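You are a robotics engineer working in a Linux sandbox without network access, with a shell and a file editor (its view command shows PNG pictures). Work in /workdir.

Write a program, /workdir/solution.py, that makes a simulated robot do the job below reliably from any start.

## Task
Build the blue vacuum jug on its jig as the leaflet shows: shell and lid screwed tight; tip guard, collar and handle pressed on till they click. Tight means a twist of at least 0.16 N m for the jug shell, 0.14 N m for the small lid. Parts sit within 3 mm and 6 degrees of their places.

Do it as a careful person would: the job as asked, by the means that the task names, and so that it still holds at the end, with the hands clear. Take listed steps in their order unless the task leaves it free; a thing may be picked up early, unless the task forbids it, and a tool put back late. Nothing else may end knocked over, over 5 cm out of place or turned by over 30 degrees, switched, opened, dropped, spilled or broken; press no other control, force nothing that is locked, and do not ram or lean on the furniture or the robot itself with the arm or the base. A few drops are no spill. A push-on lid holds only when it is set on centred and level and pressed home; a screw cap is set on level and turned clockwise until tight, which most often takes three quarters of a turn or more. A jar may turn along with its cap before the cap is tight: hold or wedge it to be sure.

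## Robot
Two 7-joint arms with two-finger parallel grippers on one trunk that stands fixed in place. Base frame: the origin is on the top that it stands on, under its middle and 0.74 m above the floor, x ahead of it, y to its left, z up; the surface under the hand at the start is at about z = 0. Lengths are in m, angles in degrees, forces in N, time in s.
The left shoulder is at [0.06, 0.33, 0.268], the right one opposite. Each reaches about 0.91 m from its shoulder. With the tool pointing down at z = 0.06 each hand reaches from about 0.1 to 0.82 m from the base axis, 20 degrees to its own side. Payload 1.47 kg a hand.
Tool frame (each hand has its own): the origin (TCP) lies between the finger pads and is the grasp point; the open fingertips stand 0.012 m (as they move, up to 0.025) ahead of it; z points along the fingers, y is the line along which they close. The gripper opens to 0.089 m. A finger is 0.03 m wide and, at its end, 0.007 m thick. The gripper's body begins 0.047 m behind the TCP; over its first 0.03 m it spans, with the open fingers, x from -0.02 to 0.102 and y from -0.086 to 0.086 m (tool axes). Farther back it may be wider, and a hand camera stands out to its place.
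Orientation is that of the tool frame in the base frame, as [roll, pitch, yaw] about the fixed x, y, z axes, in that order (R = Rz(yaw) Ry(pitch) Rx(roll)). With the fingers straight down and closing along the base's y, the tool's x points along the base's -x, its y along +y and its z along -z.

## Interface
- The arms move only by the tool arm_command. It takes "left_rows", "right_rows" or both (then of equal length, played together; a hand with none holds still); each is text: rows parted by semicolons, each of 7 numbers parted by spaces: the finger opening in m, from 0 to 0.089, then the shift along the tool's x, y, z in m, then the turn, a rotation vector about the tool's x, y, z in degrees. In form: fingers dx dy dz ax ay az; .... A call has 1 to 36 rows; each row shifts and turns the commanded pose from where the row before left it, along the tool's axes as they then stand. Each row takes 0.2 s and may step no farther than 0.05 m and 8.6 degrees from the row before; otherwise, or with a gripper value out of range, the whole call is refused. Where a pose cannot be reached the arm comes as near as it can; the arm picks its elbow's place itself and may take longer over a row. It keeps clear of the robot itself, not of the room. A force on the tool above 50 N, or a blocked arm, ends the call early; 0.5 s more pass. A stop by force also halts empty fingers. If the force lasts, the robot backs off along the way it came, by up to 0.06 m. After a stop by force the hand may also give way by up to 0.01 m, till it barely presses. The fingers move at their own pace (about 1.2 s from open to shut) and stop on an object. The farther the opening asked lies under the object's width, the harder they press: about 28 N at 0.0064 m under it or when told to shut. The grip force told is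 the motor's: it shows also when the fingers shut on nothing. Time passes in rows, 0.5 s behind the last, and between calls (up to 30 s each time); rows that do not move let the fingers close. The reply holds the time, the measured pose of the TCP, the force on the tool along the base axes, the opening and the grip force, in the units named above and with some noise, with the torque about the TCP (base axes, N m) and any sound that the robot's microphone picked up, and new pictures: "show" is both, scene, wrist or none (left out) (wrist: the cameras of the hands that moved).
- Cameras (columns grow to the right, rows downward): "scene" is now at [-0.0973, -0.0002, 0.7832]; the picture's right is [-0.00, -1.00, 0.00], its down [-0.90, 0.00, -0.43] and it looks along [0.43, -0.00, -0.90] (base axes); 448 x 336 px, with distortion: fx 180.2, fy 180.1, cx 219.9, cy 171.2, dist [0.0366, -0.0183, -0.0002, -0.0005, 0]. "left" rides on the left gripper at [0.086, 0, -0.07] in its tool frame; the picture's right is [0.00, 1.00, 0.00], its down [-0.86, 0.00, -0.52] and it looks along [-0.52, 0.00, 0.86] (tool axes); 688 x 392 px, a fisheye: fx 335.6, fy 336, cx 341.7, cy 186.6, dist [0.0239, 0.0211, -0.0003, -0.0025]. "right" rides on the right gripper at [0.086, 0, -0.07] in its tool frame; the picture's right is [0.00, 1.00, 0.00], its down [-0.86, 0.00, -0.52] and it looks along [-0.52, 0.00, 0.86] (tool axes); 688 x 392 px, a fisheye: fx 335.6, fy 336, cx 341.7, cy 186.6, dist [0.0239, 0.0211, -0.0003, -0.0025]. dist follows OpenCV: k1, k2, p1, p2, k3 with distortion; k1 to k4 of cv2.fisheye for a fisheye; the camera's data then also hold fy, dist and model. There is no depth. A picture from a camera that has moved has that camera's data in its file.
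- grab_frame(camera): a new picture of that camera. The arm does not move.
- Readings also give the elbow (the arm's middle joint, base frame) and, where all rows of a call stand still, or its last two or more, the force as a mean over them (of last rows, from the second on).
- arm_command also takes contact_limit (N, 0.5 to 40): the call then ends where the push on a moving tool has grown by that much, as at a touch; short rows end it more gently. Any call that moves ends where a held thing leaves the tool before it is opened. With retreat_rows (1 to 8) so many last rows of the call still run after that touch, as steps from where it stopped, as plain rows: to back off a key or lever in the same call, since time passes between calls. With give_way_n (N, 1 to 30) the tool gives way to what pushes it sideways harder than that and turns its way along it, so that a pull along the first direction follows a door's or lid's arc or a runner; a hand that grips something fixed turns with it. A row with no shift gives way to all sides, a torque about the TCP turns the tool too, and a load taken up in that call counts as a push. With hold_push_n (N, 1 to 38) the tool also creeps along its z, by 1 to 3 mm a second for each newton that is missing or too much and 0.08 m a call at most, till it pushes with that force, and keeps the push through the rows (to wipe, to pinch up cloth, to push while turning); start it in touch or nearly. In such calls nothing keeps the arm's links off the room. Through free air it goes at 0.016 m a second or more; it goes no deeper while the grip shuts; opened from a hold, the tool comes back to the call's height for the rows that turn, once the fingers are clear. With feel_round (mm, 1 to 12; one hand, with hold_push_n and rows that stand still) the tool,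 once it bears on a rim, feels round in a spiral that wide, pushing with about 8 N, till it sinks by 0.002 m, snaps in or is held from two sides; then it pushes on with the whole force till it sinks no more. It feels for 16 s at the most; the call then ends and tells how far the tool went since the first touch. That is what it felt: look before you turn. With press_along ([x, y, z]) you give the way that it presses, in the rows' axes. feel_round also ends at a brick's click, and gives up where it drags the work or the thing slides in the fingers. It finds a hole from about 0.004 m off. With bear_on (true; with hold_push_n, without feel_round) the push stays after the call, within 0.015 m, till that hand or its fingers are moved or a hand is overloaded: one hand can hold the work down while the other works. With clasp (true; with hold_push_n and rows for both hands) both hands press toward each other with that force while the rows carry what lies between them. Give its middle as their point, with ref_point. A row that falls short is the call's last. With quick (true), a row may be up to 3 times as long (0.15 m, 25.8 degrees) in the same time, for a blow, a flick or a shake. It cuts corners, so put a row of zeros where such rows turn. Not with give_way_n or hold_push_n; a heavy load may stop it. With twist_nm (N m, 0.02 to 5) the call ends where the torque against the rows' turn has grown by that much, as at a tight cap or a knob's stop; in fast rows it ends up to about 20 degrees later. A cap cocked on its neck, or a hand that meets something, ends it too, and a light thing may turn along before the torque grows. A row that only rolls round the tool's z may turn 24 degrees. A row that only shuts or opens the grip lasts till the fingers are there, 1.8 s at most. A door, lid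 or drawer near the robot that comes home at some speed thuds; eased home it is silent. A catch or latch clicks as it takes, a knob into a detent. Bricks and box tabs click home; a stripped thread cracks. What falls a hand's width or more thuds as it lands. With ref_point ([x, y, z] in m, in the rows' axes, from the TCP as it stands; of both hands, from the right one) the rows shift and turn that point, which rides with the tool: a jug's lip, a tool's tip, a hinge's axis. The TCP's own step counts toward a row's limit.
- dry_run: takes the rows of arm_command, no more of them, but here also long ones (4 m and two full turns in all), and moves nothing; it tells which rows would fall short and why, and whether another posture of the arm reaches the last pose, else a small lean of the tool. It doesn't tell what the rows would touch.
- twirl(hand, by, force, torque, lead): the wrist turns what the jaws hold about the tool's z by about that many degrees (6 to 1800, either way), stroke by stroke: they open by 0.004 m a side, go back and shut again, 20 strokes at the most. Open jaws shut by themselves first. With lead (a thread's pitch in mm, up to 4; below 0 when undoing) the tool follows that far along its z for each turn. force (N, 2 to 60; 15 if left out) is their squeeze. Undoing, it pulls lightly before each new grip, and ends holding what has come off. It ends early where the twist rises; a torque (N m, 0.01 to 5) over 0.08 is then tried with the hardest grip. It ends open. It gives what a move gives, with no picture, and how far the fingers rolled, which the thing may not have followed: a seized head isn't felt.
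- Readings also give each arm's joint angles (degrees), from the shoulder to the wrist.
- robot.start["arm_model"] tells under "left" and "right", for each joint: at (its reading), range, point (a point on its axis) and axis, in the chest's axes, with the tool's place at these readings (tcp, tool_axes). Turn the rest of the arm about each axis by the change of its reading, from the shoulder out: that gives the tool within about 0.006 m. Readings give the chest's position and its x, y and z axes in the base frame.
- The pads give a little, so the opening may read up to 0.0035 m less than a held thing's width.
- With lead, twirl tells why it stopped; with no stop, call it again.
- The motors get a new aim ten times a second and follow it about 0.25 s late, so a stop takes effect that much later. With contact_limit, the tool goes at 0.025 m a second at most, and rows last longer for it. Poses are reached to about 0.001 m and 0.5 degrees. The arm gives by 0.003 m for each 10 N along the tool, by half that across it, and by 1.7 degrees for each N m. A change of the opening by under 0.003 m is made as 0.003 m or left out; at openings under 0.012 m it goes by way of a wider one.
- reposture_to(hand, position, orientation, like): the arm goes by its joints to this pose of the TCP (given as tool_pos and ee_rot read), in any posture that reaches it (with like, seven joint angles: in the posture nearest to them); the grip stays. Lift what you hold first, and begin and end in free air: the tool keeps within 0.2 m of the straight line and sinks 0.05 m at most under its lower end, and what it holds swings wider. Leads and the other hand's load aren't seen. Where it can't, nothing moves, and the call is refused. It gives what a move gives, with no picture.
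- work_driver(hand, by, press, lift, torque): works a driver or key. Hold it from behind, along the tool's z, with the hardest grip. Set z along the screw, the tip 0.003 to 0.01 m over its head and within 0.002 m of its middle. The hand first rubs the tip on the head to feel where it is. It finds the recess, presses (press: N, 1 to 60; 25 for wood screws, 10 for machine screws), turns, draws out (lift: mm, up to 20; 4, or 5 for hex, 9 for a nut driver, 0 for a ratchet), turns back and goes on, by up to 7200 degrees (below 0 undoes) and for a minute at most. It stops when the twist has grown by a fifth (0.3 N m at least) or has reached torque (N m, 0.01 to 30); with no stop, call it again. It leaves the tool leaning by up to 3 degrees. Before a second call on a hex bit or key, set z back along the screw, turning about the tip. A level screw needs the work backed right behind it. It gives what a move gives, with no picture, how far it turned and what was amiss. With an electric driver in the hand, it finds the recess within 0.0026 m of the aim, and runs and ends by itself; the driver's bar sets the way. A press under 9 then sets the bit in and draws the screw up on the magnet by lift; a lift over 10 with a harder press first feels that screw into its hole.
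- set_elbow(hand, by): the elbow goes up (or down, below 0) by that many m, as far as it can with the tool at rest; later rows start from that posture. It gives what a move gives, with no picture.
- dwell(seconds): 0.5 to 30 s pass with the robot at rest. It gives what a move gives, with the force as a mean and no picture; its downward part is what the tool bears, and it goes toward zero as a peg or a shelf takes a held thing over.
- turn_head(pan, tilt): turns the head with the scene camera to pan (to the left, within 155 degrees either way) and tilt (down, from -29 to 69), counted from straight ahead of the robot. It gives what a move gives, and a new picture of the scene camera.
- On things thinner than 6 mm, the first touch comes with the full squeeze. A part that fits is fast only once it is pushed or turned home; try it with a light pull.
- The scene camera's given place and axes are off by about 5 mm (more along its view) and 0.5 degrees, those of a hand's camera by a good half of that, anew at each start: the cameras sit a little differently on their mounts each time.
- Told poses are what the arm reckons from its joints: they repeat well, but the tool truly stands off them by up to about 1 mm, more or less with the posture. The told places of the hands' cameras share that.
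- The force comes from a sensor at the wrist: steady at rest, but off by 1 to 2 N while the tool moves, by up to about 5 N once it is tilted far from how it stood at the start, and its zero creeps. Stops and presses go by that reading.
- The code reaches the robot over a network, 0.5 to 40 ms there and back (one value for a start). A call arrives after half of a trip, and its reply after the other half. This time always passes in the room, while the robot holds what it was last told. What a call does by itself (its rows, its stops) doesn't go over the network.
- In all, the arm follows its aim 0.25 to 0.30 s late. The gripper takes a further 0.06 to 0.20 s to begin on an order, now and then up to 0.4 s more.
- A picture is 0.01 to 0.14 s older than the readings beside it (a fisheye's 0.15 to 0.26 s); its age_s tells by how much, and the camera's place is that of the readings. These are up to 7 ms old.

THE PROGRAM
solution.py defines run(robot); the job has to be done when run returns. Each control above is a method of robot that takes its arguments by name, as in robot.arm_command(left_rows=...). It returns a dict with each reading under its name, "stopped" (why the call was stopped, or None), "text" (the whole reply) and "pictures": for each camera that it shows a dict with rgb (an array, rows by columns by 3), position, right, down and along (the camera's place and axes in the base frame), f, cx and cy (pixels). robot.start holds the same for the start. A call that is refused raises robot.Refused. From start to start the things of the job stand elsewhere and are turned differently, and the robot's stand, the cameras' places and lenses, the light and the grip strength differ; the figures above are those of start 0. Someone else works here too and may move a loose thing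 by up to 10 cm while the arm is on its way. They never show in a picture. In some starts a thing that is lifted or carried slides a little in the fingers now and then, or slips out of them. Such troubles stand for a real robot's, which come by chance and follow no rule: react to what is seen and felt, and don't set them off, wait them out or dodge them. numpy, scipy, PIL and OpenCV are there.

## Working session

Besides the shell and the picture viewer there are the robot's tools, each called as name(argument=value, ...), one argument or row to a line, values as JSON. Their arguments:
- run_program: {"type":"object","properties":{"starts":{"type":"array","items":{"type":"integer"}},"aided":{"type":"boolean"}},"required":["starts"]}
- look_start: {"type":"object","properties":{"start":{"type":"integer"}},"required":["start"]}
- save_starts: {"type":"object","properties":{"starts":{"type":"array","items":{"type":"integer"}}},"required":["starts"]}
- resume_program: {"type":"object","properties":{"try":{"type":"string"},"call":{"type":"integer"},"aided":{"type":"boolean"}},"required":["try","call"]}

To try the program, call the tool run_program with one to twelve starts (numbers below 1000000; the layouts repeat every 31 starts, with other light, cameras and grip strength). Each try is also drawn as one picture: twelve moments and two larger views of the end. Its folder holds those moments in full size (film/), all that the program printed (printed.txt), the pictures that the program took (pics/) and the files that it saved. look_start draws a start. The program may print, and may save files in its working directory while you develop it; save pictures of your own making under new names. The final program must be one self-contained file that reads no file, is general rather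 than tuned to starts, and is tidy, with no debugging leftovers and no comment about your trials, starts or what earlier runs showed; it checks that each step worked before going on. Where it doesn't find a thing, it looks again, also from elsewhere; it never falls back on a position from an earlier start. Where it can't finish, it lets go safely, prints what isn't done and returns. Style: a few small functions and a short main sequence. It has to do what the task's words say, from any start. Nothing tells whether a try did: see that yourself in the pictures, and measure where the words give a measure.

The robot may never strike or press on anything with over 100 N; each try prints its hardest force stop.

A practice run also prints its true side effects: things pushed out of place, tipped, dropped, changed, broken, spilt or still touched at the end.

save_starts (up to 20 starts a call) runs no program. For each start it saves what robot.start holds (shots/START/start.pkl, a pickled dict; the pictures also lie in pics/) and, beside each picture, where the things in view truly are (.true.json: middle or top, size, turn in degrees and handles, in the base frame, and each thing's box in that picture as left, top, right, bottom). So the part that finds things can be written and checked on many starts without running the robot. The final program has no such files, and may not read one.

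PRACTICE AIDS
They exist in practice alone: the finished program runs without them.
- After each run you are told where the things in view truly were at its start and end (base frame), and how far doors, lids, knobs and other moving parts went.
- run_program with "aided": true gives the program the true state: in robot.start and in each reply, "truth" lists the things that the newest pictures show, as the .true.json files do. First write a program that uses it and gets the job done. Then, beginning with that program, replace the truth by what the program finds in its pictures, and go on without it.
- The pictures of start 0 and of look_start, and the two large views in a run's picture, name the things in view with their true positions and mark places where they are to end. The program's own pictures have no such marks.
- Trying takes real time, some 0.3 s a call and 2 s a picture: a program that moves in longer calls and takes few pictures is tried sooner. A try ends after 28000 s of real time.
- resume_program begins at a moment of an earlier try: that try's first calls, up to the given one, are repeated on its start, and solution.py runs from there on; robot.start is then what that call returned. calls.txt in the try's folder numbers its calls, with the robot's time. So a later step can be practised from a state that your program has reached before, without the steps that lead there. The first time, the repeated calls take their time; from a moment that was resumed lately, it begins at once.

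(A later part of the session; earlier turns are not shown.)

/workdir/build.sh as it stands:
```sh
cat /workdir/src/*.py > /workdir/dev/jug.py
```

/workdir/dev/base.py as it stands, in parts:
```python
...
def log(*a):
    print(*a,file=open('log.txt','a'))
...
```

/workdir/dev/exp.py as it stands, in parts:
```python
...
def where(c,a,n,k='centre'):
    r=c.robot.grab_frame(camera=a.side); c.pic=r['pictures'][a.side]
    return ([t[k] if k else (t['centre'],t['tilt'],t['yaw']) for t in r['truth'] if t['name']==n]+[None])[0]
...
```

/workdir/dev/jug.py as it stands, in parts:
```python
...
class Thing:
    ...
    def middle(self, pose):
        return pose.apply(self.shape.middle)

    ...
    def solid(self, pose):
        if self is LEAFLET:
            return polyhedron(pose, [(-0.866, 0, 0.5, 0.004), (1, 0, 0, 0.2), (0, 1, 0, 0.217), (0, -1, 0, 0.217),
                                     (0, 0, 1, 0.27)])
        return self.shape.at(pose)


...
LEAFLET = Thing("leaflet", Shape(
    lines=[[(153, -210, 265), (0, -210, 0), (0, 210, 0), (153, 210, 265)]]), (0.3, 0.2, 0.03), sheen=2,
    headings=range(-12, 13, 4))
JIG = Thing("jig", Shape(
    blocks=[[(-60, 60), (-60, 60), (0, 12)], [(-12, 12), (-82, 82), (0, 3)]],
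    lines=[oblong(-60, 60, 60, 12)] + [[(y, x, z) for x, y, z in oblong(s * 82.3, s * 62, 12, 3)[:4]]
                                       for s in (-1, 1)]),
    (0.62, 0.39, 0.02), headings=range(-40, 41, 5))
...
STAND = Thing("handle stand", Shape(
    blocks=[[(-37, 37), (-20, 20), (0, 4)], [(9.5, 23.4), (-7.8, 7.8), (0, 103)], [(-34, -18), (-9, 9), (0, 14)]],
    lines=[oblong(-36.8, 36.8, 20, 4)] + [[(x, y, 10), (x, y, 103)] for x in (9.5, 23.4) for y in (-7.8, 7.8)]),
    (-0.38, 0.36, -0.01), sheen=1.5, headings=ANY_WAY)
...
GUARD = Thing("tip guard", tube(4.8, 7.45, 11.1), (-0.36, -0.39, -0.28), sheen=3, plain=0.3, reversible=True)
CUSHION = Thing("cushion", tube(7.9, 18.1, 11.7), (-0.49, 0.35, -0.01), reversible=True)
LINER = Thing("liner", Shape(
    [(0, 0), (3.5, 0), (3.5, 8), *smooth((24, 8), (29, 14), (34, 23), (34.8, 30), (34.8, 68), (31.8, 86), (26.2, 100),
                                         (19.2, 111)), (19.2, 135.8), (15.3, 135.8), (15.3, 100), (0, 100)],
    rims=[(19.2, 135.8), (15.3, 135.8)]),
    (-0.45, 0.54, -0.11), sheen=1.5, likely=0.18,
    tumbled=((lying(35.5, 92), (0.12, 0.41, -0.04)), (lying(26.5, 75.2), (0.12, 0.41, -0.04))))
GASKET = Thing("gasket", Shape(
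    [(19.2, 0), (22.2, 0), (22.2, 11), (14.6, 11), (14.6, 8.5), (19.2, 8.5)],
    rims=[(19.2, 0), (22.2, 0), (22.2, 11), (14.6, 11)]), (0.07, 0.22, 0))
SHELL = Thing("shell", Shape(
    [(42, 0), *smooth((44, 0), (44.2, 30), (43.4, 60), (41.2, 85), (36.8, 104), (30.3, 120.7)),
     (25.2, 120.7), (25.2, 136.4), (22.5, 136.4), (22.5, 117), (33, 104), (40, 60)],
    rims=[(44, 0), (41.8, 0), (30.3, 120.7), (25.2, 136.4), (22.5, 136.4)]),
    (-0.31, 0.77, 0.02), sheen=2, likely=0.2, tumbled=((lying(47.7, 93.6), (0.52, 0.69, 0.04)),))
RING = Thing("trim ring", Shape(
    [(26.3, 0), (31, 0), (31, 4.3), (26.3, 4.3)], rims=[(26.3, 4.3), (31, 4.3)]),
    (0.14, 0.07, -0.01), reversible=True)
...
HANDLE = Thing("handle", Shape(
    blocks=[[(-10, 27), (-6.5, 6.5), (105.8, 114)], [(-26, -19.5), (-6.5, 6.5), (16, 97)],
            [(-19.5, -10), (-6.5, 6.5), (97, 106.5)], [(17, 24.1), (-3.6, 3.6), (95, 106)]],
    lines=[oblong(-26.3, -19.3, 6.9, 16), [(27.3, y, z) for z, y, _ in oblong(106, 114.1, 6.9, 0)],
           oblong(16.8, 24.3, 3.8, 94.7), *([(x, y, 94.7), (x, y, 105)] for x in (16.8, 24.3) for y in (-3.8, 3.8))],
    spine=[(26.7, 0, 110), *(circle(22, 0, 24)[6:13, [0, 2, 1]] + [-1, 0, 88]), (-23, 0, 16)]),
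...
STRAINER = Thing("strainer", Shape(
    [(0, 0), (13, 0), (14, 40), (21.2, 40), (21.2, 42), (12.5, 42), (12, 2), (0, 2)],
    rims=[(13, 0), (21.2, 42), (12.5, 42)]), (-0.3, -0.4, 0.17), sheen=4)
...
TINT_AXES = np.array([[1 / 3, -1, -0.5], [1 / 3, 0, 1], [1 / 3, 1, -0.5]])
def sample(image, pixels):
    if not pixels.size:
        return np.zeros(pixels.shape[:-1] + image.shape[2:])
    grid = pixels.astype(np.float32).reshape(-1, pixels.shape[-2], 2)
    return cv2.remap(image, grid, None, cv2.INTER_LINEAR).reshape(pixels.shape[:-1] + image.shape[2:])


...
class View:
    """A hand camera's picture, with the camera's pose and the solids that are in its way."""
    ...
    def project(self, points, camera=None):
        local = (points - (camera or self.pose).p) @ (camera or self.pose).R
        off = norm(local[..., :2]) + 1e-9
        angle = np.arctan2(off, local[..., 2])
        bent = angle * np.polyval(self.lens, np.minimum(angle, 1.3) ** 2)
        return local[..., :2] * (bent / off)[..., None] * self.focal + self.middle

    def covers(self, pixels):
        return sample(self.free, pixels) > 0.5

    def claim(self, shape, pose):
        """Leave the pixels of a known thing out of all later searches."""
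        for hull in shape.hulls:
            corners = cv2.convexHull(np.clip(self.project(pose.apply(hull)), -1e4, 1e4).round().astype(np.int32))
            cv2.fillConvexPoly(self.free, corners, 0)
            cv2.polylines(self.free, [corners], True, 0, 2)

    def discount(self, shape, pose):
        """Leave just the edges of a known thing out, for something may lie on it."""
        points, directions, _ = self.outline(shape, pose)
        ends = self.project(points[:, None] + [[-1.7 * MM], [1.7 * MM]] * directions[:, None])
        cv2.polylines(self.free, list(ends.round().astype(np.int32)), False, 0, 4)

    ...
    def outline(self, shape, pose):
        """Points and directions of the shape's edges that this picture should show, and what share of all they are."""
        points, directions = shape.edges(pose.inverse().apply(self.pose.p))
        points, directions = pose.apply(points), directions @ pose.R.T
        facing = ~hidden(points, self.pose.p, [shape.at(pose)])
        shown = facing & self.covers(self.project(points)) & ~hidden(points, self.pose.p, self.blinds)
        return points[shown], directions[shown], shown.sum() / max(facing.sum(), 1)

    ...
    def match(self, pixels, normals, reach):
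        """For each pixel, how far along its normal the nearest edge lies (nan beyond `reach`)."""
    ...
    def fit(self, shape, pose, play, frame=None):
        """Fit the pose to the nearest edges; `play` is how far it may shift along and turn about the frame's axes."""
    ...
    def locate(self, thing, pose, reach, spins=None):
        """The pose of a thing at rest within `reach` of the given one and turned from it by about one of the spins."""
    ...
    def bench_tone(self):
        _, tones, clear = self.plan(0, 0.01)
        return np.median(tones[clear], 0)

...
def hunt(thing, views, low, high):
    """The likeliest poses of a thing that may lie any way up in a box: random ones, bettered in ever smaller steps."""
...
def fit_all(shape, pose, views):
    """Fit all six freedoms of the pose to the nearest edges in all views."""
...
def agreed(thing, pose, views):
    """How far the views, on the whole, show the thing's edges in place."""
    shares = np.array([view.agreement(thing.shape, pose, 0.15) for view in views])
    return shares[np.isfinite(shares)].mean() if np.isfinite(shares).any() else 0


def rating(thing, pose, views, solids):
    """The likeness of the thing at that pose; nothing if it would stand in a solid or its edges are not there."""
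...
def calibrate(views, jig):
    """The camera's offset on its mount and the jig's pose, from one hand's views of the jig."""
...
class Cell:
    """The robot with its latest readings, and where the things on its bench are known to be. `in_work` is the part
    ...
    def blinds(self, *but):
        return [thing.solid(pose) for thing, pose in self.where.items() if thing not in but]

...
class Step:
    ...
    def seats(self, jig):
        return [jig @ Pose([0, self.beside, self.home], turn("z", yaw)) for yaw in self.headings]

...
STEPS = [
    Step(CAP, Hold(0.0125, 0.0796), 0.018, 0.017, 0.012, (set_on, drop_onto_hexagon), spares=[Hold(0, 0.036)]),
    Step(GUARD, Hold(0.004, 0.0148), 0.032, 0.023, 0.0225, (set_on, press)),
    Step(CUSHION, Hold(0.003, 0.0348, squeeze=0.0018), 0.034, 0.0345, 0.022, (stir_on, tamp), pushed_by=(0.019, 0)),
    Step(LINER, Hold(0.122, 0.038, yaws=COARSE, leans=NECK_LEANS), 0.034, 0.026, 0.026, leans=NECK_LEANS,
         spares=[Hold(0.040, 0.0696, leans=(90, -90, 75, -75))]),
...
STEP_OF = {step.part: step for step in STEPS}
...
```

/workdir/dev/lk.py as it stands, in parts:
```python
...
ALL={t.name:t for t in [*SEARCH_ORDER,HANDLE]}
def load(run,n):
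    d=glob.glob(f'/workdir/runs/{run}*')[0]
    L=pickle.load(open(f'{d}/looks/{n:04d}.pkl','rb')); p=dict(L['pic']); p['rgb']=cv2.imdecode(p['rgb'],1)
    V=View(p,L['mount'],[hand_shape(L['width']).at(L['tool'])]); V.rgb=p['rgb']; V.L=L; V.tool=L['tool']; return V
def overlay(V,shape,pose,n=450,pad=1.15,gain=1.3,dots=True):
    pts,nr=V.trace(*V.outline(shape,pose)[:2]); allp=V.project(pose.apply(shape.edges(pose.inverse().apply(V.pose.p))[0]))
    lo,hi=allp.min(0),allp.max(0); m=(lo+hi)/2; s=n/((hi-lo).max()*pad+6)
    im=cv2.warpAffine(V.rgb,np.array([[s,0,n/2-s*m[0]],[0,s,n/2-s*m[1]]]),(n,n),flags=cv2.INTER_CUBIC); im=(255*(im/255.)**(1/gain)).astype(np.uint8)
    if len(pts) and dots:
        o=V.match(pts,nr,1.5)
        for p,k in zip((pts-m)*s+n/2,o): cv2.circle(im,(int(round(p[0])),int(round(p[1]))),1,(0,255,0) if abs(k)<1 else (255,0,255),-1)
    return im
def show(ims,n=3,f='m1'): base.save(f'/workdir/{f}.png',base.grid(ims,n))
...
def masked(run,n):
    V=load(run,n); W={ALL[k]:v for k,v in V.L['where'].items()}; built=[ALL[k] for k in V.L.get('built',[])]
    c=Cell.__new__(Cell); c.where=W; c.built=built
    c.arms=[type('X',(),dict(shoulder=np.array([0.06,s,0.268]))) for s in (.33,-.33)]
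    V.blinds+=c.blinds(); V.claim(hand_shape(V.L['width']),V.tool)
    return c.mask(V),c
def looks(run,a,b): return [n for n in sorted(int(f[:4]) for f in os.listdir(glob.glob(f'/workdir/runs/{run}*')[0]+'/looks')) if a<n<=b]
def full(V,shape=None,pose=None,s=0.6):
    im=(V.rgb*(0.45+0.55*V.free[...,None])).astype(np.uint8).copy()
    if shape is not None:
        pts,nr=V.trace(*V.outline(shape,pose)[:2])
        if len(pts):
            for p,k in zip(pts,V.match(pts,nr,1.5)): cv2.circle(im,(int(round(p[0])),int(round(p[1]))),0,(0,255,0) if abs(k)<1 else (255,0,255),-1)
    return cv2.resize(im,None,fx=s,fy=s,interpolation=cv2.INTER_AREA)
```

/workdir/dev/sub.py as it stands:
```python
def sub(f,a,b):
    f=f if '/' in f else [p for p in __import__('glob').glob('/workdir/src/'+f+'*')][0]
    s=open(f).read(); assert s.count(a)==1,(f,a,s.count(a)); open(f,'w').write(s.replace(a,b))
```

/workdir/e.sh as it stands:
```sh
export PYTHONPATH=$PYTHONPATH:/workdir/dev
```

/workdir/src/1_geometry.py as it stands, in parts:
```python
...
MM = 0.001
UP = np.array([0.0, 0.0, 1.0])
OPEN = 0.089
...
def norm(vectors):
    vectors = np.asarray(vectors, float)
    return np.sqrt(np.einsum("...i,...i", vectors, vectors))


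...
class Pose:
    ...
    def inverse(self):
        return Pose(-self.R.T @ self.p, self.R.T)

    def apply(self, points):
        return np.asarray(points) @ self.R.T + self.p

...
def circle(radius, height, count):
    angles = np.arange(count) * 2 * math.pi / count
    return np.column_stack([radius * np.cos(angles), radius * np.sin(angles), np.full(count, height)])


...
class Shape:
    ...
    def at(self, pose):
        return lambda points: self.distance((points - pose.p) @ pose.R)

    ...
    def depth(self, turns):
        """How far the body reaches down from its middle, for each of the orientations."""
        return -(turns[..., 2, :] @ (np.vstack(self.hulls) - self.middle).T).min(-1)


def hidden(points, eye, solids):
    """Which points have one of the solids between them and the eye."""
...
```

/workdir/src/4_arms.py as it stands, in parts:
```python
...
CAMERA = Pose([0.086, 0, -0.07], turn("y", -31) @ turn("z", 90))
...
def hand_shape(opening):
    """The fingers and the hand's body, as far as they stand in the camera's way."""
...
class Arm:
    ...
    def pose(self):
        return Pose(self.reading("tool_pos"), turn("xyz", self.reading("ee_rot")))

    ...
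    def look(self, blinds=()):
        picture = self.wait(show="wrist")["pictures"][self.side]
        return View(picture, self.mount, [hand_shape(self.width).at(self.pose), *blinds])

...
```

View /tmp/a.png

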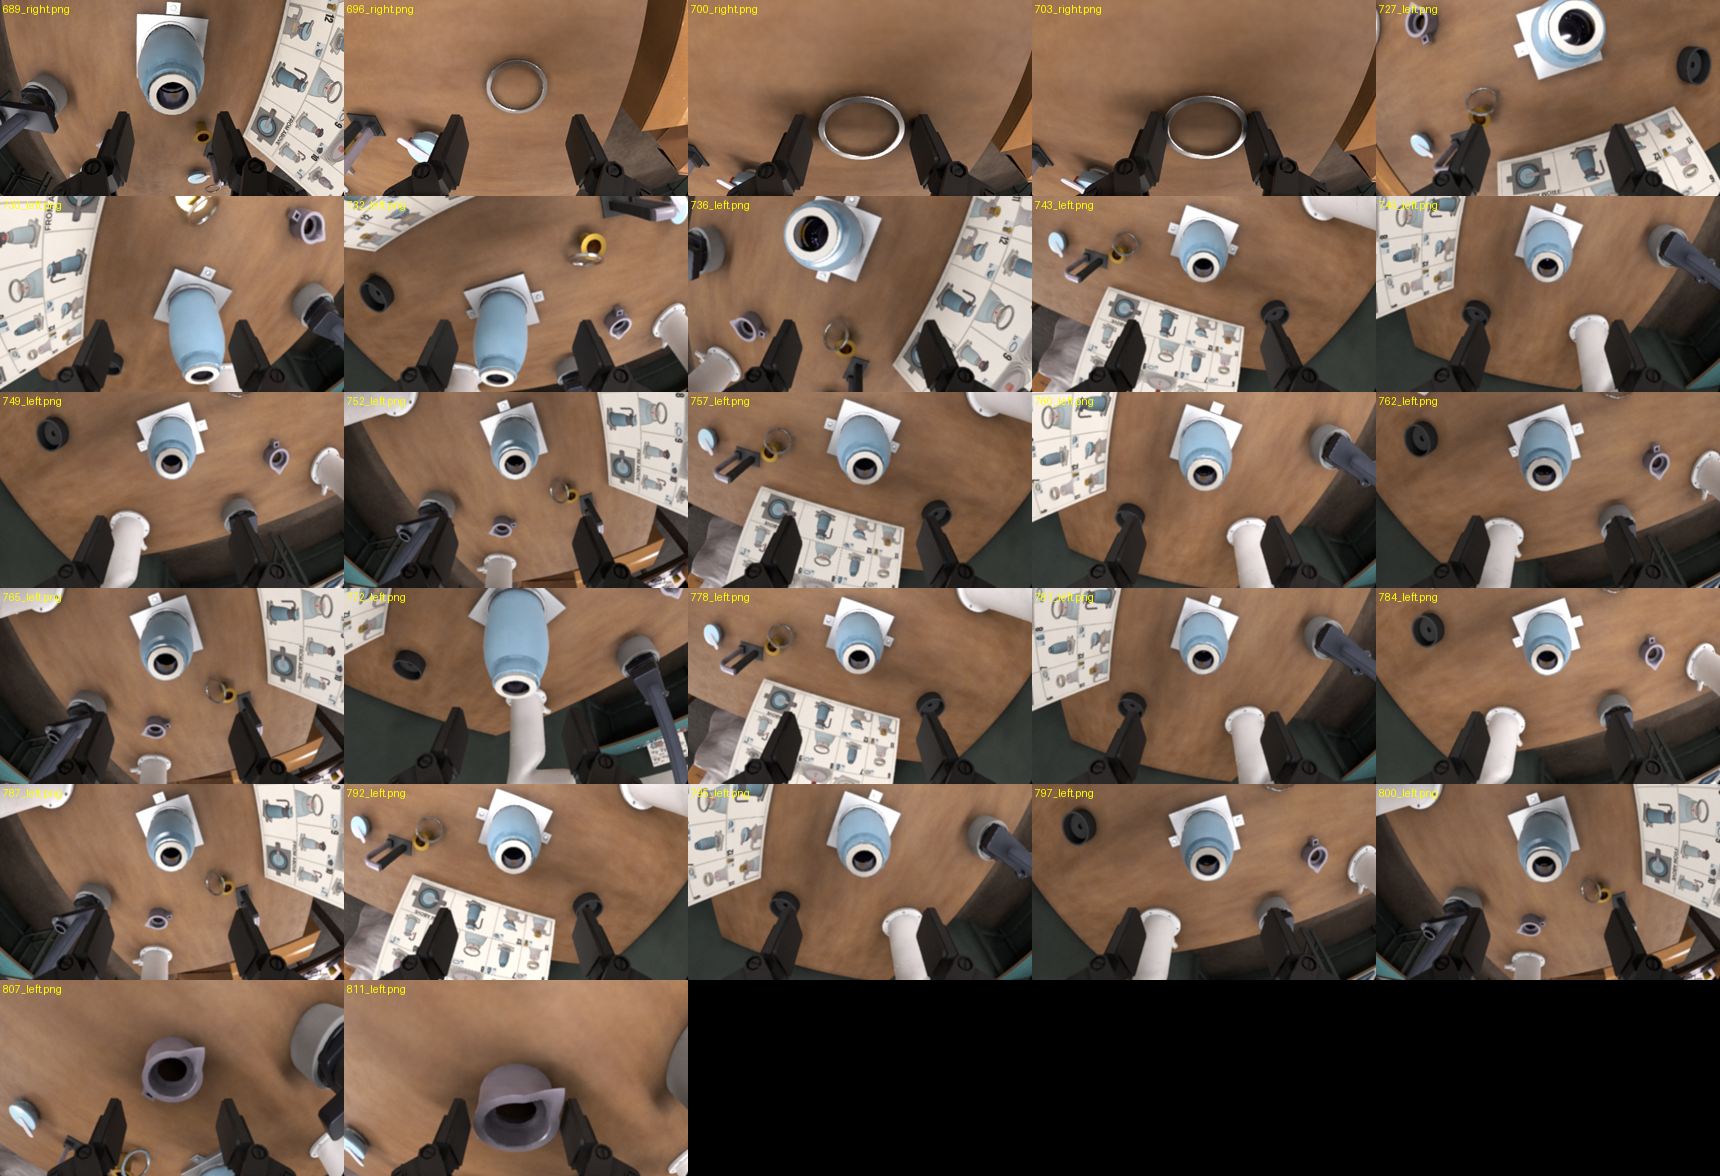

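```bash
cd /workdir && cat dev/lk.py; cat runs/089_start404/pics/743_left.json; echo; ls runs/089_start404/pics/*.png | sed 's/.*\///' | sort -n | head -32 | tr '\n' ' '; echo; grep -h -E " scan .* h0.04 " runs/0[4-8]*/log.txt | wc -l; grep -E " scan .* h0.04 " runs/0[5-8]*/log.txt | sed 's/runs.//; s/.log.txt//' | cut -c1-170 | awk '{print}' | grep -E "ring|gasket|strainer|cushion|base cap" | tail -70
```

```text
"""view the looks saved by the harness"""
import sys,pickle,glob,os
sys.path.insert(0,'/workdir/dev')
import jug
from jug import *
import base
np.set_printoptions(precision=4,suppress=True,linewidth=170)
ALL={t.name:t for t in [*SEARCH_ORDER,HANDLE]}
def load(run,n):
    d=glob.glob(f'/workdir/runs/{run}*')[0]
    L=pickle.load(open(f'{d}/looks/{n:04d}.pkl','rb')); p=dict(L['pic']); p['rgb']=cv2.imdecode(p['rgb'],1)
    V=View(p,L['mount'],[hand_shape(L['width']).at(L['tool'])]); V.rgb=p['rgb']; V.L=L; V.tool=L['tool']; return V
def overlay(V,shape,pose,n=450,pad=1.15,gain=1.3,dots=True):
    pts,nr=V.trace(*V.outline(shape,pose)[:2]); allp=V.project(pose.apply(shape.edges(pose.inverse().apply(V.pose.p))[0]))
    lo,hi=allp.min(0),allp.max(0); m=(lo+hi)/2; s=n/((hi-lo).max()*pad+6)
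    im=cv2.warpAffine(V.rgb,np.array([[s,0,n/2-s*m[0]],[0,s,n/2-s*m[1]]]),(n,n),flags=cv2.INTER_CUBIC); im=(255*(im/255.)**(1/gain)).astype(np.uint8)
    if len(pts) and dots:
        o=V.match(pts,nr,1.5)
        for p,k in zip((pts-m)*s+n/2,o): cv2.circle(im,(int(round(p[0])),int(round(p[1]))),1,(0,255,0) if abs(k)<1 else (255,0,255),-1)
    return im
def show(ims,n=3,f='m1'): base.save(f'/workdir/{f}.png',base.grid(ims,n))
def tpose(V,name,th):
    t=V.L['truth'][name]; return Pose(np.array(t['centre'])-th.shape.height/2*UP)
def masked(run,n):
    V=load(run,n); W={ALL[k]:v for k,v in V.L['where'].items()}; built=[ALL[k] for k in V.L.get('built',[])]
    c=Cell.__new__(Cell); c.where=W; c.built=built
    c.arms=[type('X',(),dict(shoulder=np.array([0.06,s,0.268]))) for s in (.33,-.33)]
    V.blinds+=c.blinds(); V.claim(hand_shape(V.L['width']),V.tool)
    return c.mask(V),c
def looks(run,a,b): return [n for n in sorted(int(f[:4]) for f in os.listdir(glob.glob(f'/workdir/runs/{run}*')[0]+'/looks')) if a<n<=b]
def full(V,shape=None,pose=None,s=0.6):
    im=(V.rgb*(0.45+0.55*V.free[...,None])).astype(np.uint8).copy()
    if shape is not None:
        pts,nr=V.trace(*V.outline(shape,pose)[:2])
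        if len(pts):
            for p,k in zip(pts,V.match(pts,nr,1.5)): cv2.circle(im,(int(round(p[0])),int(round(p[1]))),0,(0,255,0) if abs(k)<1 else (255,0,255),-1)
    return cv2.resize(im,None,fx=s,fy=s,interpolation=cv2.INTER_AREA)
{"position": [0.1947, 0.0786, 0.3741], "right": [-0.3422, 0.9396, -0.0032], "down": [0.8027, 0.2941, 0.5189], "along": [0.4885, 0.175, -0.8549], "f": 335.6, "cx": 341.7, "cy": 186.6, "fy": 336.0, "dist": [0.0239, 0.0211, -0.0003, -0.0025], "model": "fisheye", "age_s": 0.189}
000_left.png 000_right.png 000_scene.png 008_left.png 017_right.png 025_left.png 030_left.png 036_right.png 041_right.png 049_left.png 058_right.png 068_left.png 079_right.png 087_left.png 093_left.png 099_left.png 107_right.png 112_right.png 120_left.png 124_left.png 128_left.png 142_left.png 145_left.png 148_left.png 151_left.png 159_left.png 162_left.png 164_left.png 168_left.png 175_left.png 178_left.png 180_left.png 
29
061_start133:234  553s scan base cap at [0.28 0.01 0.02] h0.04 [0.44, 0.0, 0.0, 0.0] [219.5 -37.5  11.5] t11.1 y166.3 | err [-1.3 -0.2  0.4] truth t163 y111.0
061_start133:267  623s scan base cap at [0.28 0.01 0.02] h0.04 [0.39, 0.0, 0.0, 0.0] [219.3 -37.1  12.6] t12.6 y-96.9 | err [-1.7 -0.1  1.4] truth t163 y111.0
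061_start133:299  690s scan base cap at [0.28 0.01 0.02] h0.04 [0.42, 0.0, 0.0, 0.0] [219.  -37.6   9.6] t9.2 y107.3 | err [-1.5 -0.3 -1.4] truth t163 y111.0
064_start222:446  994s scan gasket at [0.28 0.21 0.17] h0.04 [0.61, 0.56, 0.55, 0.54] [283.1 210.9 156.5] t27.1 y88.2 | err [ 0.5 -0.4 -0.6] truth t26 y133.0
064_start222:586 1341s scan trim ring at [0.28 0.21 0.16] h0.04 [0.59, 0.59, 0.58, 0.57] [280.7 209.7 143.8] t1.1 y-170.5 | err [ 0.6 -0.3 -0.1] truth t0 y135.0
064_start226:1030 2100s scan strainer at [0.28 0.01 0.17] h0.04 [0.46, 0.46, 0.45, 0.45] [279.4   8.9 129.3] t0.6 y0.3 | err [-0.6 -0.9  0.3] truth t0 y-105.0
068_start224:742 1196s scan gasket at [0.28 0.11 0.17] h0.04 [0.0, 0.0, 0.0, 0.0] [285.2 114.2 154. ] t5.7 y0.4 | err [ -7.3   3.3 124.5] truth t22 y-142.0
069_start310:433 1285s scan trim ring at [ 0.28 -0.09  0.16] h0.04 [0.56, 0.54, 0.54, 0.53] [279.  -88.9 144.3] t1.3 y11.1 | err [0.  1.  0.5] truth t0 y-169.0
073_start311:686 1571s scan strainer at [0.28 0.11 0.17] h0.04 [0.0, 0.0, 0.0, 0.0] [276.  108.8 130. ] t1.3 y0.0 | err [ 28.8  86.2 134. ] truth t79 y143.0
073_start311:868 1865s scan strainer at [0.28 0.11 0.17] h0.04 [0.0, 0.0, 0.0, 0.0] [277.2 109.  130.3] t2.1 y0.1 | err [154.4 -27.  134.3] truth t79 y-95.0
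084_start344:366 1008s scan gasket at [0.23 0.11 0.17] h0.04 [0.61, 0.61, 0.61, 0.61] [229.  108.9 152.9] t0.5 y-0.3 | err [ 0.  -0.1 -0.6] truth t0 y42.0
084_start348:535 1473s scan strainer at [0.28 0.11 0.17] h0.04 [0.29, 0.0, 0.0, 0.0] [278.4 109.8 133. ] t2.0 y-4.7 | err [ -1.9 456.9 137. ] truth t79 y-175.0
087_start389:361  988s scan cushion at [0.28 0.16 0.04] h0.04 [0.68, 0.68, 0.67, 0.67] [279.5 160.2  21.5] t1.4 y-2.6 | err [ 0.6  0.3 -0.6] truth t0 y-58.0
```

```bash
cd /workdir && . ./e.sh && cd dev && cat > t60.py <<'E'
from lk import *
import json
from PIL import Image
D='/workdir/runs/089_start404/pics/'
def pic(n,s):
    p=json.load(open(f'{D}{n:03d}_{s}.json')); p['rgb']=np.array(Image.open(f'{D}{n:03d}_{s}.png').convert('RGB')); return p
def view(n,s,mount,bl=()):
    p=pic(n,s); V=View(p,mount,[]); tool=V.told@CAMERA.inverse(); V.blinds=[hand_shape(OPEN).at(tool),*bl]; V.rgb=p['rgb']; V.tool=tool; return V
def sets404():
    mount,jig=calibrate([view(n,'left',Pose()) for n in (25,30,93,99)],Pose([0.28,0.11,0]))
    W={JIG:jig,**{s.part:s.seats(jig)[0] for s in STEPS[:6]}}
    c=Cell.__new__(Cell); c.where=W; c.built=[s.part for s in STEPS[:6]]
    for ns in ((743,746,749,752),(757,760,762,765),(778,781,784,787),(792,795,797,800)):
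        Vs=[view(n,'left',mount,c.blinds()) for n in ns]
        for V in Vs: V.claim(hand_shape(OPEN),V.tool)
        yield '404 F',RING,c,Vs
def setsold():
    for run,n,th,tag in (('064_start222',446,GASKET,'T tilt'),('064_start222',586,RING,'T'),('064_start226',1030,STRAINER,'T'),('068_start224',742,GASKET,'F'),('069_start310',433,RING,'T'),('073_start311',686,STRAINER,'F'),('073_start311',868,STRAINER,'F'),('084_start344',366,GASKET,'T'),('084_start348',535,STRAINER,'F'),('087_start389',361,CUSHION,'T')):
        Vs,cs=zip(*[masked(run,k) for k in looks(run,n-22,n)[-4:]])
        yield run+' '+tag,th,cs[0],list(Vs)
def test(tag,th,c,Vs):
    step=STEP_OF[th]; seat=step.seats(c.where[JIG])[0]
    half=np.array([0.04,0.04,(step.clear+0.02-step.home)/2]); middle=seat.p+(half[2]+th.shape.middle[2]-th.shape.depth(seat.R))*UP
    poses=[V.locate(th,seat,0.003) for V in Vs]+hunt(th,Vs,middle-half,middle+half)
    poses=[fit_all(th.shape,p,Vs) for p in poses]
    solids=[*c.blinds(STAND,LEAFLET),lambda p:p[...,2]]
    r=[(rating(th,p,Vs,solids),agreed(th,p,Vs)) for p in poses]
    for V in Vs:
        for b in c.built: V.discount(b.shape,c.where[b])
    r2=[agreed(th,p,Vs) for p in poses]
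    print(tag,th.name)
    for i in np.argsort([-x[0]-0.01*x[1] for x in r])[:3]:
        print('    rating %.2f agreed %.2f -> %.2f'%(*r[i],r2[i]),((th.middle(poses[i])-th.middle(seat))*1000).round(1),'t%.0f'%poses[i].tilt,[round(float(V.outline(th.shape,poses[i])[2]),2) for V in Vs])
    i=np.argmax([x[0]+0.01*x[1] for x in r]); return overlay(Vs[0],th.shape,poses[i],n=330,pad=1.5)
if __name__=='__main__':
    show([test(*s) for s in itertools.chain(sets404(),setsold())],5)
E
time python t60.py
```

```text
404 F trim ring
    rating 0.32 agreed 0.42 -> 0.04 [ 4.8 -6.1 12.1] t156 [0.21, 0.3, 0.21, 0.21]
    rating 0.26 agreed 0.73 -> 0.00 [-0.3  0.1  0.9] t177 [0.03, 0.01, 0.0, 0.01]
    rating 0.00 agreed 0.66 -> 0.65 [-0.2  0.1 -2.3] t1 [0.19, 0.19, 0.2, 0.19]
404 F trim ring
    rating 0.36 agreed 0.44 -> 0.03 [ 5.4 -5.7 12.6] t156 [0.18, 0.24, 0.29, 0.21]
    rating 0.33 agreed 0.44 -> 0.05 [ 5.3 -5.6 12.7] t156 [0.2, 0.28, 0.27, 0.21]
    rating 0.31 agreed 0.42 -> 0.09 [-0.4 -8.6 12. ] t150 [0.21, 0.22, 0.21, 0.3]
404 F trim ring
    rating 0.32 agreed 0.41 -> 0.06 [ 7.9  1.5 11.3] t154 [0.24, 0.25, 0.15, 0.2]
    rating 0.31 agreed 0.45 -> 0.08 [ 5.  -5.7 12.7] t157 [0.23, 0.29, 0.25, 0.2]
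    rating 0.00 agreed 0.66 -> 0.59 [-0.   0.1 -2.4] t0 [0.19, 0.2, 0.18, 0.19]
404 F trim ring
    rating 0.40 agreed 0.53 -> 0.51 [ 0.3 -0.1 -0.1] t2 [0.24, 0.21, 0.21, 0.19]
    rating 0.34 agreed 0.44 -> 0.08 [ 6.  -5.  11.9] t156 [0.2, 0.3, 0.26, 0.2]
    rating 0.00 agreed 0.69 -> 0.74 [-0.2 -0.  -2.8] t1 [0.18, 0.18, 0.18, 0.19]
064_start222 T tilt gasket
    rating 0.55 agreed 0.73 -> 0.75 [6.  2.1 2.4] t27 [0.48, 0.48, 0.56, 0.51]
    rating 0.50 agreed 0.47 -> 0.36 [5.3 2.3 0.3] t5 [0.44, 0.56, 0.59, 0.55]
    rating 0.50 agreed 0.45 -> 0.35 [5.3 2.3 0.2] t5 [0.45, 0.56, 0.6, 0.54]
064_start222 T trim ring
    rating 0.59 agreed 0.77 -> 0.84 [ 1.1  0.3 -0.2] t1 [0.08, 0.19, 0.21, 0.05]
    rating 0.59 agreed 0.76 -> 0.87 [ 1.2  0.2 -0.1] t1 [0.09, 0.19, 0.19, 0.07]
    rating 0.58 agreed 0.76 -> 0.78 [ 1.2  0.2 -0.1] t2 [0.11, 0.19, 0.2, 0.08]
064_start226 T strainer
    rating 0.46 agreed 0.92 -> 0.94 [-0.8  0.4  0.3] t1 [0.31, 0.25, 0.17, 0.42]
    rating 0.46 agreed 0.92 -> 0.94 [-0.8  0.4  0.3] t1 [0.31, 0.25, 0.17, 0.41]
    rating 0.45 agreed 0.92 -> 0.94 [-0.8  0.3  0.3] t1 [0.31, 0.25, 0.17, 0.41]
068_start224 F gasket
    rating 0.00 agreed 0.28 -> 0.30 [32.9 15.4  9.2] t76 [0.85, 0.81, 0.9, 0.84]
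    rating 0.00 agreed 0.21 -> 0.21 [28.7  6.8 -3. ] t112 [0.81, 0.81, 0.7, 0.81]
    rating 0.00 agreed 0.21 -> 0.21 [40.4 11.5 -1.8] t67 [0.84, 0.82, 0.85, 0.85]
069_start310 T trim ring
    rating 0.56 agreed 0.73 -> 0.82 [-0.9  0.8  0.3] t1 [0.25, 0.24, 0.26, 0.19]
    rating 0.54 agreed 0.73 -> 0.81 [-0.8  0.8  0.3] t1 [0.25, 0.24, 0.23, 0.19]
    rating 0.54 agreed 0.73 -> 0.81 [-0.8  0.8  0.3] t1 [0.24, 0.24, 0.23, 0.19]
073_start311 F strainer
    rating 0.00 agreed 0.59 -> 0.53 [  2.9 -29.4 -36.6] t86 [0.68, 0.43, 0.69, 0.07]
    rating 0.00 agreed 0.53 -> 0.45 [ -0.5  10.3 -24.3] t79 [0.1, 0.04, 0.17, 0.17]
    rating 0.00 agreed 0.47 -> 0.48 [ 29.    1.3 -25.5] t95 [0.17, 0.55, 0.4, 0.52]
073_start311 F strainer
    rating 0.00 agreed 0.38 -> 0.51 [ 29.1   1.  -27.9] t86 [0.12, 0.6, 0.57, 0.7]
    rating 0.00 agreed 0.35 -> 0.35 [ -0.4 -28.4 -27.6] t85 [0.73, 0.57, 0.7, 0.15]
    rating 0.00 agreed 0.25 -> 0.23 [ 31.5  -5.8 -12.8] t112 [0.28, 0.62, 0.43, 0.6]
084_start344 T gasket
    rating 0.61 agreed 0.75 -> 0.76 [-0.5 -1.  -0.6] t0 [0.53, 0.65, 0.55, 0.49]
    rating 0.61 agreed 0.75 -> 0.76 [-0.5 -0.9 -0.6] t1 [0.53, 0.65, 0.55, 0.49]
    rating 0.61 agreed 0.75 -> 0.76 [-0.5 -0.9 -0.6] t1 [0.53, 0.65, 0.55, 0.49]
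084_start348 F strainer
    rating 0.29 agreed 0.46 -> 0.38 [-0.8 -0.6  4. ] t2 [0.33, 0.24, 0.35, 0.38]
    rating 0.00 agreed 0.43 -> 0.19 [ 0.  -0.8 -1.6] t171 [0.27, 0.24, 0.26, 0.27]
    rating 0.00 agreed 0.41 -> 0.31 [ 1.9 -1.4  6.1] t170 [0.32, 0.25, 0.14, 0.21]
087_start389 T cushion
    rating 0.68 agreed 0.92 -> 0.94 [-1.  -0.4 -0.5] t1 [0.74, 0.75, 0.75, 0.74]
    rating 0.68 agreed 0.92 -> 0.94 [-1.  -0.4 -0.5] t1 [0.74, 0.75, 0.75, 0.74]
    rating 0.67 agreed 0.92 -> 0.94 [-1.  -0.4 -0.5] t1 [0.74, 0.75, 0.75, 0.74]
real	1m39.934s
user	2m8.336s
sys	0m0.670s
```

View /workdir/m1.png

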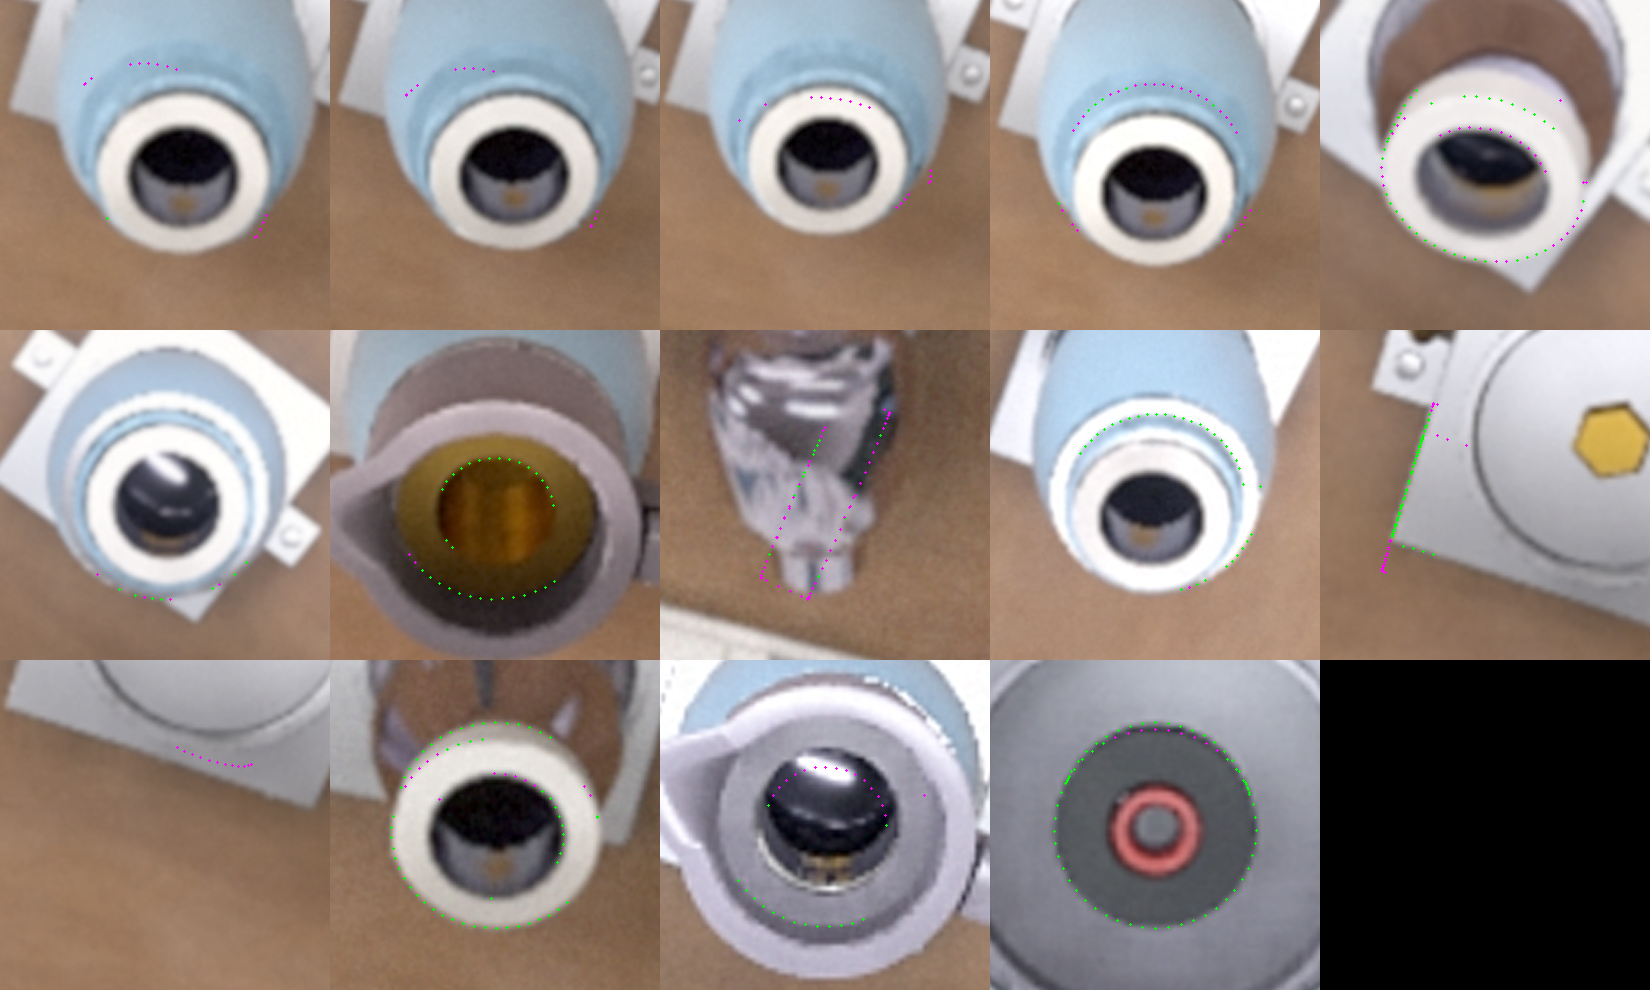

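```bash
cd /workdir && . ./e.sh && cd dev && cat > t61.py <<'E'
from lk import *
import re
FACE={RING:(28.6,4.3),STRAINER:(17,42),GASKET:(18.4,11),CUSHION:(13,11.7)}
BEFORE={RING:SHELL,STRAINER:HANDLE,GASKET:LINER,CUSHION:GUARD}
def tint(V,th,pose,blinds):
    r,z=FACE[th]; pts=pose.apply(circle(r*MM,z*MM,36)); pts=pts[~hidden(pts,V.pose.p,[*V.blinds,*blinds])]
    px=V.project(pts); px=px[V.covers(px)] if len(px) else px
    if len(px)<5: return np.full(3,np.nan)
    return np.median((sample(V.tone,px)-V.bench_tone)@TINT_AXES,0)
if __name__=='__main__':
  R={th:[] for th in FACE}
  for d in sorted(sum([glob.glob(f'/workdir/runs/{a}*') for a in sys.argv[1:]],[])):
    run=d.split('/')[-1]; ins={}
    for l in open(d+'/log.txt'):
        m=re.match(r' *(\d+) +\d+s inspect (.*?) (True|False)',l)
        if m: ins[ALL[m.group(2)]]=int(m.group(1))
    for th in FACE:
        if th in ins and BEFORE[th] in ins:
            row=[]
            for n in (ins[BEFORE[th]],ins[th]):
                V=load(run,n); W={ALL[k]:v for k,v in V.L['where'].items()}
                row.append(tint(V,th,STEP_OF[th].seats(W[JIG])[0],[t.solid(p) for t,p in W.items() if t is not th]))
            R[th].append(row)
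  for th in FACE:
    r=np.array(R[th]); print(th.name,len(r),th.tint)
    for k,nm in enumerate(('bright','blue','green')):
        print('  ',nm,'without',np.nanpercentile(r[:,0,k],[0,5,50,95,100]).round(2),'with',np.nanpercentile(r[:,1,k],[0,5,50,95,100]).round(2))
E
time python t61.py 077 082 084 085 086 087
```

```text
trim ring 69 (0.14, 0.07, -0.01)
   bright without [-0.29 -0.09  0.1   0.35  0.38] with [-0.62 -0.54 -0.28  0.08  0.16]
   blue without [0.73 0.76 0.86 0.91 0.92] with [0.4  0.44 0.52 0.6  0.67]
   green without [0.01 0.04 0.05 0.06 0.07] with [-0.02 -0.02 -0.01  0.01  0.02]
strainer 65 (-0.3, -0.4, 0.17)
   bright without [-0.87 -0.85 -0.53 -0.15 -0.01] with [-0.57 -0.52  0.04  0.42  0.56]
   blue without [0.34 0.41 0.45 0.49 0.52] with [-0.54 -0.52 -0.45 -0.4  -0.36]
   green without [-0.07 -0.07 -0.06 -0.04 -0.02] with [0.22 0.24 0.26 0.28 0.29]
gasket 71 (0.07, 0.22, 0)
   bright without [-0.44 -0.37  0.02  0.13  0.16] with [0.48 0.61 0.85 0.96 0.99]
   blue without [-0.04  0.14  0.31  0.47  0.48] with [0.3  0.4  0.47 0.55 0.59]
   green without [-0.07 -0.07 -0.06 -0.01 -0.  ] with [-0.02 -0.01  0.    0.02  0.05]
cushion 71 (-0.49, 0.35, -0.01)
   bright without [-0.35 -0.28 -0.14  0.01  0.05] with [-0.99 -0.88 -0.72 -0.6  -0.54]
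   blue without [0.21 0.39 0.47 0.53 0.56] with [0.21 0.39 0.48 0.53 0.54]
   green without [-0.1  -0.09 -0.07 -0.05 -0.05] with [-0.07 -0.03 -0.01 -0.    0.01]
numpy/_core/fromnumeric.py:3860: RuntimeWarning: Mean of empty slice.
  return _methods._mean(a, axis=axis, dtype=dtype,
numpy/_core/_methods.py:136: RuntimeWarning: invalid value encountered in divide
  ret = um.true_divide(

real	0m36.035s
user	0m34.384s
sys	0m0.647s
```

```bash
cd /workdir && . ./e.sh && cd dev && python - <<'E'
from sub import sub
sub('2','''    of its edges that a picture of it shows, and `likely` the likeness that ends a hunt for it."""''','''    of its edges that a picture of it shows, and `likely` the likeness that ends a hunt for it. Where edges of the jug
    could pass for it, `core` gives the radius and height of a circle inside it, and how blue that may look."""''')
sub('2','''    reversible: bool = False
''','''    reversible: bool = False
    core: tuple = ()
''')
sub('2','''    (0.14, 0.07, -0.01), reversible=True)''','''    (0.14, 0.07, -0.01), reversible=True, core=(28.6, 2.2, 0.68))''')
sub('2','''(-0.3, -0.4, 0.17), sheen=4)''','''(-0.3, -0.4, 0.17), sheen=4, core=(17, 41, 0.15))''')
sub('3','''def rating(thing, pose, views, solids):
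    """The likeness of the thing at that pose; nothing if it would stand in a solid or its edges are not there."""
''','''def too_blue(thing, pose, views):
    """Whether the pictures are bluer than the thing could be, where its core would lie."""
    radius, height, most = thing.core
    points, blues = pose.apply(circle(radius, height, 36) * MM), []
    for view in views:
        tones = sample(view.tone, view.project(points[~hidden(points, view.pose.p, view.blinds)]))
        blues += list((tones - view.bench_tone) @ TINT_AXES[:, 1])
    return bool(blues) and np.median(blues) > most


def rating(thing, pose, views, solids):
    """The likeness of the thing at that pose; nothing if it would stand in a solid, or colour or edges do not fit."""
''')
sub('3','''        return 0
    likeness = np.mean''','''        return 0
    if thing.core and too_blue(thing, pose, views):
        return 0
    likeness = np.mean''')
E
cd .. && sh build.sh && cd dev && cat > t62.py <<'E'
from t60 import *
def blue(thing,pose,views):
    radius, height, most = thing.core
    points, blues = pose.apply(circle(radius, height, 36) * MM), []
    for view in views:
        tones = sample(view.tone, view.project(points[~hidden(points, view.pose.p, view.blinds)]))
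        blues += list((tones - view.bench_tone) @ TINT_AXES[:, 1])
    return len(blues),np.percentile(blues,[25,50,75]).round(2)
for tag,th,c,Vs in itertools.chain(sets404(),setsold()):
    if th.core: print(tag,th.name,blue(th,STEP_OF[th].seats(c.where[JIG])[0],Vs),[V.bench_tone.round(2) for V in Vs[:2]])
import re
for f in sorted(glob.glob('/workdir/runs/0[6-8]*/log.txt')):
    run=f.split('/')[3]
    for l in open(f):
        m=re.match(r' *(\d+) +\d+s scan (trim ring|strainer) at .* h0.015 \[(0.[3-9]\d*).*\[(.*?)\] t(\S+) y(\S+) \| err \[(.*?)\] truth',l)
        if m and norm(np.array(m.group(7).split(),float))<5:
            n=int(m.group(1)); th=ALL[m.group(2)]
            try: Vs,cs=zip(*[masked(run,k) for k in looks(run,n-22,n)[-4:]])
            except Exception as e: continue
            p=np.array(m.group(4).split(),float)*MM; t=Vs[-1].L['truth'][{RING:'trim ring',STRAINER:'short strainer'}[th]]
            mid=np.array(t['centre']); low=mid*[1,1,0]; h=np.array([.006,.006,.003])
            ps=[fit_all(th.shape,q,Vs) for q in hunt(th,Vs,low,low+h)[:3]]; pose=max(ps,key=lambda q:agreed(th,q,Vs))
            print(run,th.name,'t',t['tilt'],round(pose.tilt),round(agreed(th,pose,Vs),2),blue(th,pose,Vs))
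E
time python t62.py
```

```text
404 F trim ring (92, array([0.78, 0.84, 0.87])) [array([5.04, 4.77, 4.52], dtype=float32), array([4.96, 4.69, 4.42], dtype=float32)]
404 F trim ring (88, array([0.81, 0.87, 0.88])) [array([4.98, 4.71, 4.46], dtype=float32), array([5.07, 4.8 , 4.53], dtype=float32)]
404 F trim ring (92, array([0.79, 0.84, 0.87])) [array([5.05, 4.78, 4.53], dtype=float32), array([4.97, 4.69, 4.43], dtype=float32)]
404 F trim ring (89, array([0.8 , 0.87, 0.88])) [array([5.1 , 4.83, 4.57], dtype=float32), array([5.01, 4.73, 4.47], dtype=float32)]
064_start222 T trim ring (102, array([0.49, 0.53, 0.58])) [array([5.05, 4.78, 4.55], dtype=float32), array([4.98, 4.71, 4.49], dtype=float32)]
064_start226 T strainer (137, array([-0.43, -0.4 ,  0.05])) [array([5.  , 4.68, 4.4 ], dtype=float32), array([4.95, 4.62, 4.33], dtype=float32)]
069_start310 T trim ring (92, array([0.49, 0.51, 0.54])) [array([5.09, 4.82, 4.61], dtype=float32), array([5.15, 4.9 , 4.7 ], dtype=float32)]
073_start311 F strainer (123, array([0.01, 0.05, 0.48])) [array([4.95, 4.68, 4.44], dtype=float32), array([4.95, 4.69, 4.45], dtype=float32)]
073_start311 F strainer (123, array([0.01, 0.05, 0.49])) [array([4.96, 4.69, 4.45], dtype=float32), array([4.92, 4.65, 4.41], dtype=float32)]
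084_start348 F strainer (144, array([0.51, 0.52, 0.54])) [array([5.06, 4.82, 4.61], dtype=float32), array([5.09, 4.84, 4.64], dtype=float32)]
061_start134 strainer t 0 0 0.94 (144, array([-0.53, -0.5 , -0.46]))
064_start223 trim ring t 0 0 0.99 (144, array([0.42, 0.43, 0.46]))
064_start226 strainer t 0 88 0.72 (60, array([0.52, 0.53, 0.54]))
069_start305 strainer t 0 1 0.92 (144, array([-0.51, -0.49, -0.46]))
069_start310 trim ring t 0 51 0.53 (20, array([0.57, 0.62, 0.65]))
073_start311 trim ring t 0 1 0.85 (144, array([0.39, 0.45, 0.46]))
073_start311 strainer t 79 80 0.56 (144, array([-0.4 , -0.23, -0.11]))
073_start311 strainer t 79 80 0.6 (144, array([-0.66, -0.51, -0.4 ]))
073_start311 strainer t 0 1 0.94 (144, array([-0.52, -0.49, -0.46]))
073_start311 strainer t 79 80 0.62 (144, array([-0.79, -0.6 , -0.44]))
073_start311 strainer t 0 0 0.87 (144, array([-0.51, -0.49, -0.46]))
073_start319 trim ring t 0 1 0.9 (144, array([0.41, 0.45, 0.48]))
073_start319 trim ring t 0 0 0.93 (144, array([0.43, 0.46, 0.49]))
073_start319 trim ring t 0 1 0.92 (144, array([0.43, 0.46, 0.49]))
073_start319 strainer t 0 0 0.93 (144, array([-0.54, -0.5 , -0.46]))
076_start316 strainer t 79 79 0.58 (108, array([-0.63, -0.53, -0.33]))
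076_start316 strainer t 0 0 0.89 (144, array([-0.51, -0.48, -0.45]))
077_start320 strainer t 79 80 0.77 (144, array([-0.74, -0.59, -0.42]))
077_start324 trim ring t 0 1 0.96 (144, array([0.43, 0.47, 0.51]))
077_start328 strainer t 79 80 0.7 (144, array([-1.05, -0.93, -0.7 ]))
077_start328 strainer t 79 79 0.6 (144, array([-0.64, -0.51, -0.38]))
082_start336 strainer t 0 0 0.9 (144, array([-0.51, -0.49, -0.47]))
082_start336 strainer t 0 1 0.91 (108, array([-0.54, -0.49,  0.22]))
084_start348 strainer t 79 80 0.74 (144, array([-0.55, -0.48, -0.4 ]))
085_start359 strainer t 0 0 0.89 (144, array([-0.48, -0.46, -0.38]))
086_start371 strainer t 0 0 0.94 (144, array([-0.47, -0.43, -0.2 ]))
086_start371 strainer t 79 75 0.67 (108, array([-0.64, -0.52, -0.41]))
086_start371 strainer t 79 80 0.81 (144, array([-0.74, -0.54, -0.41]))
086_start374 strainer t 0 0 0.89 (144, array([-0.52, -0.5 , -0.44]))
real	1m39.698s
user	2m12.312s
sys	0m0.978s
```

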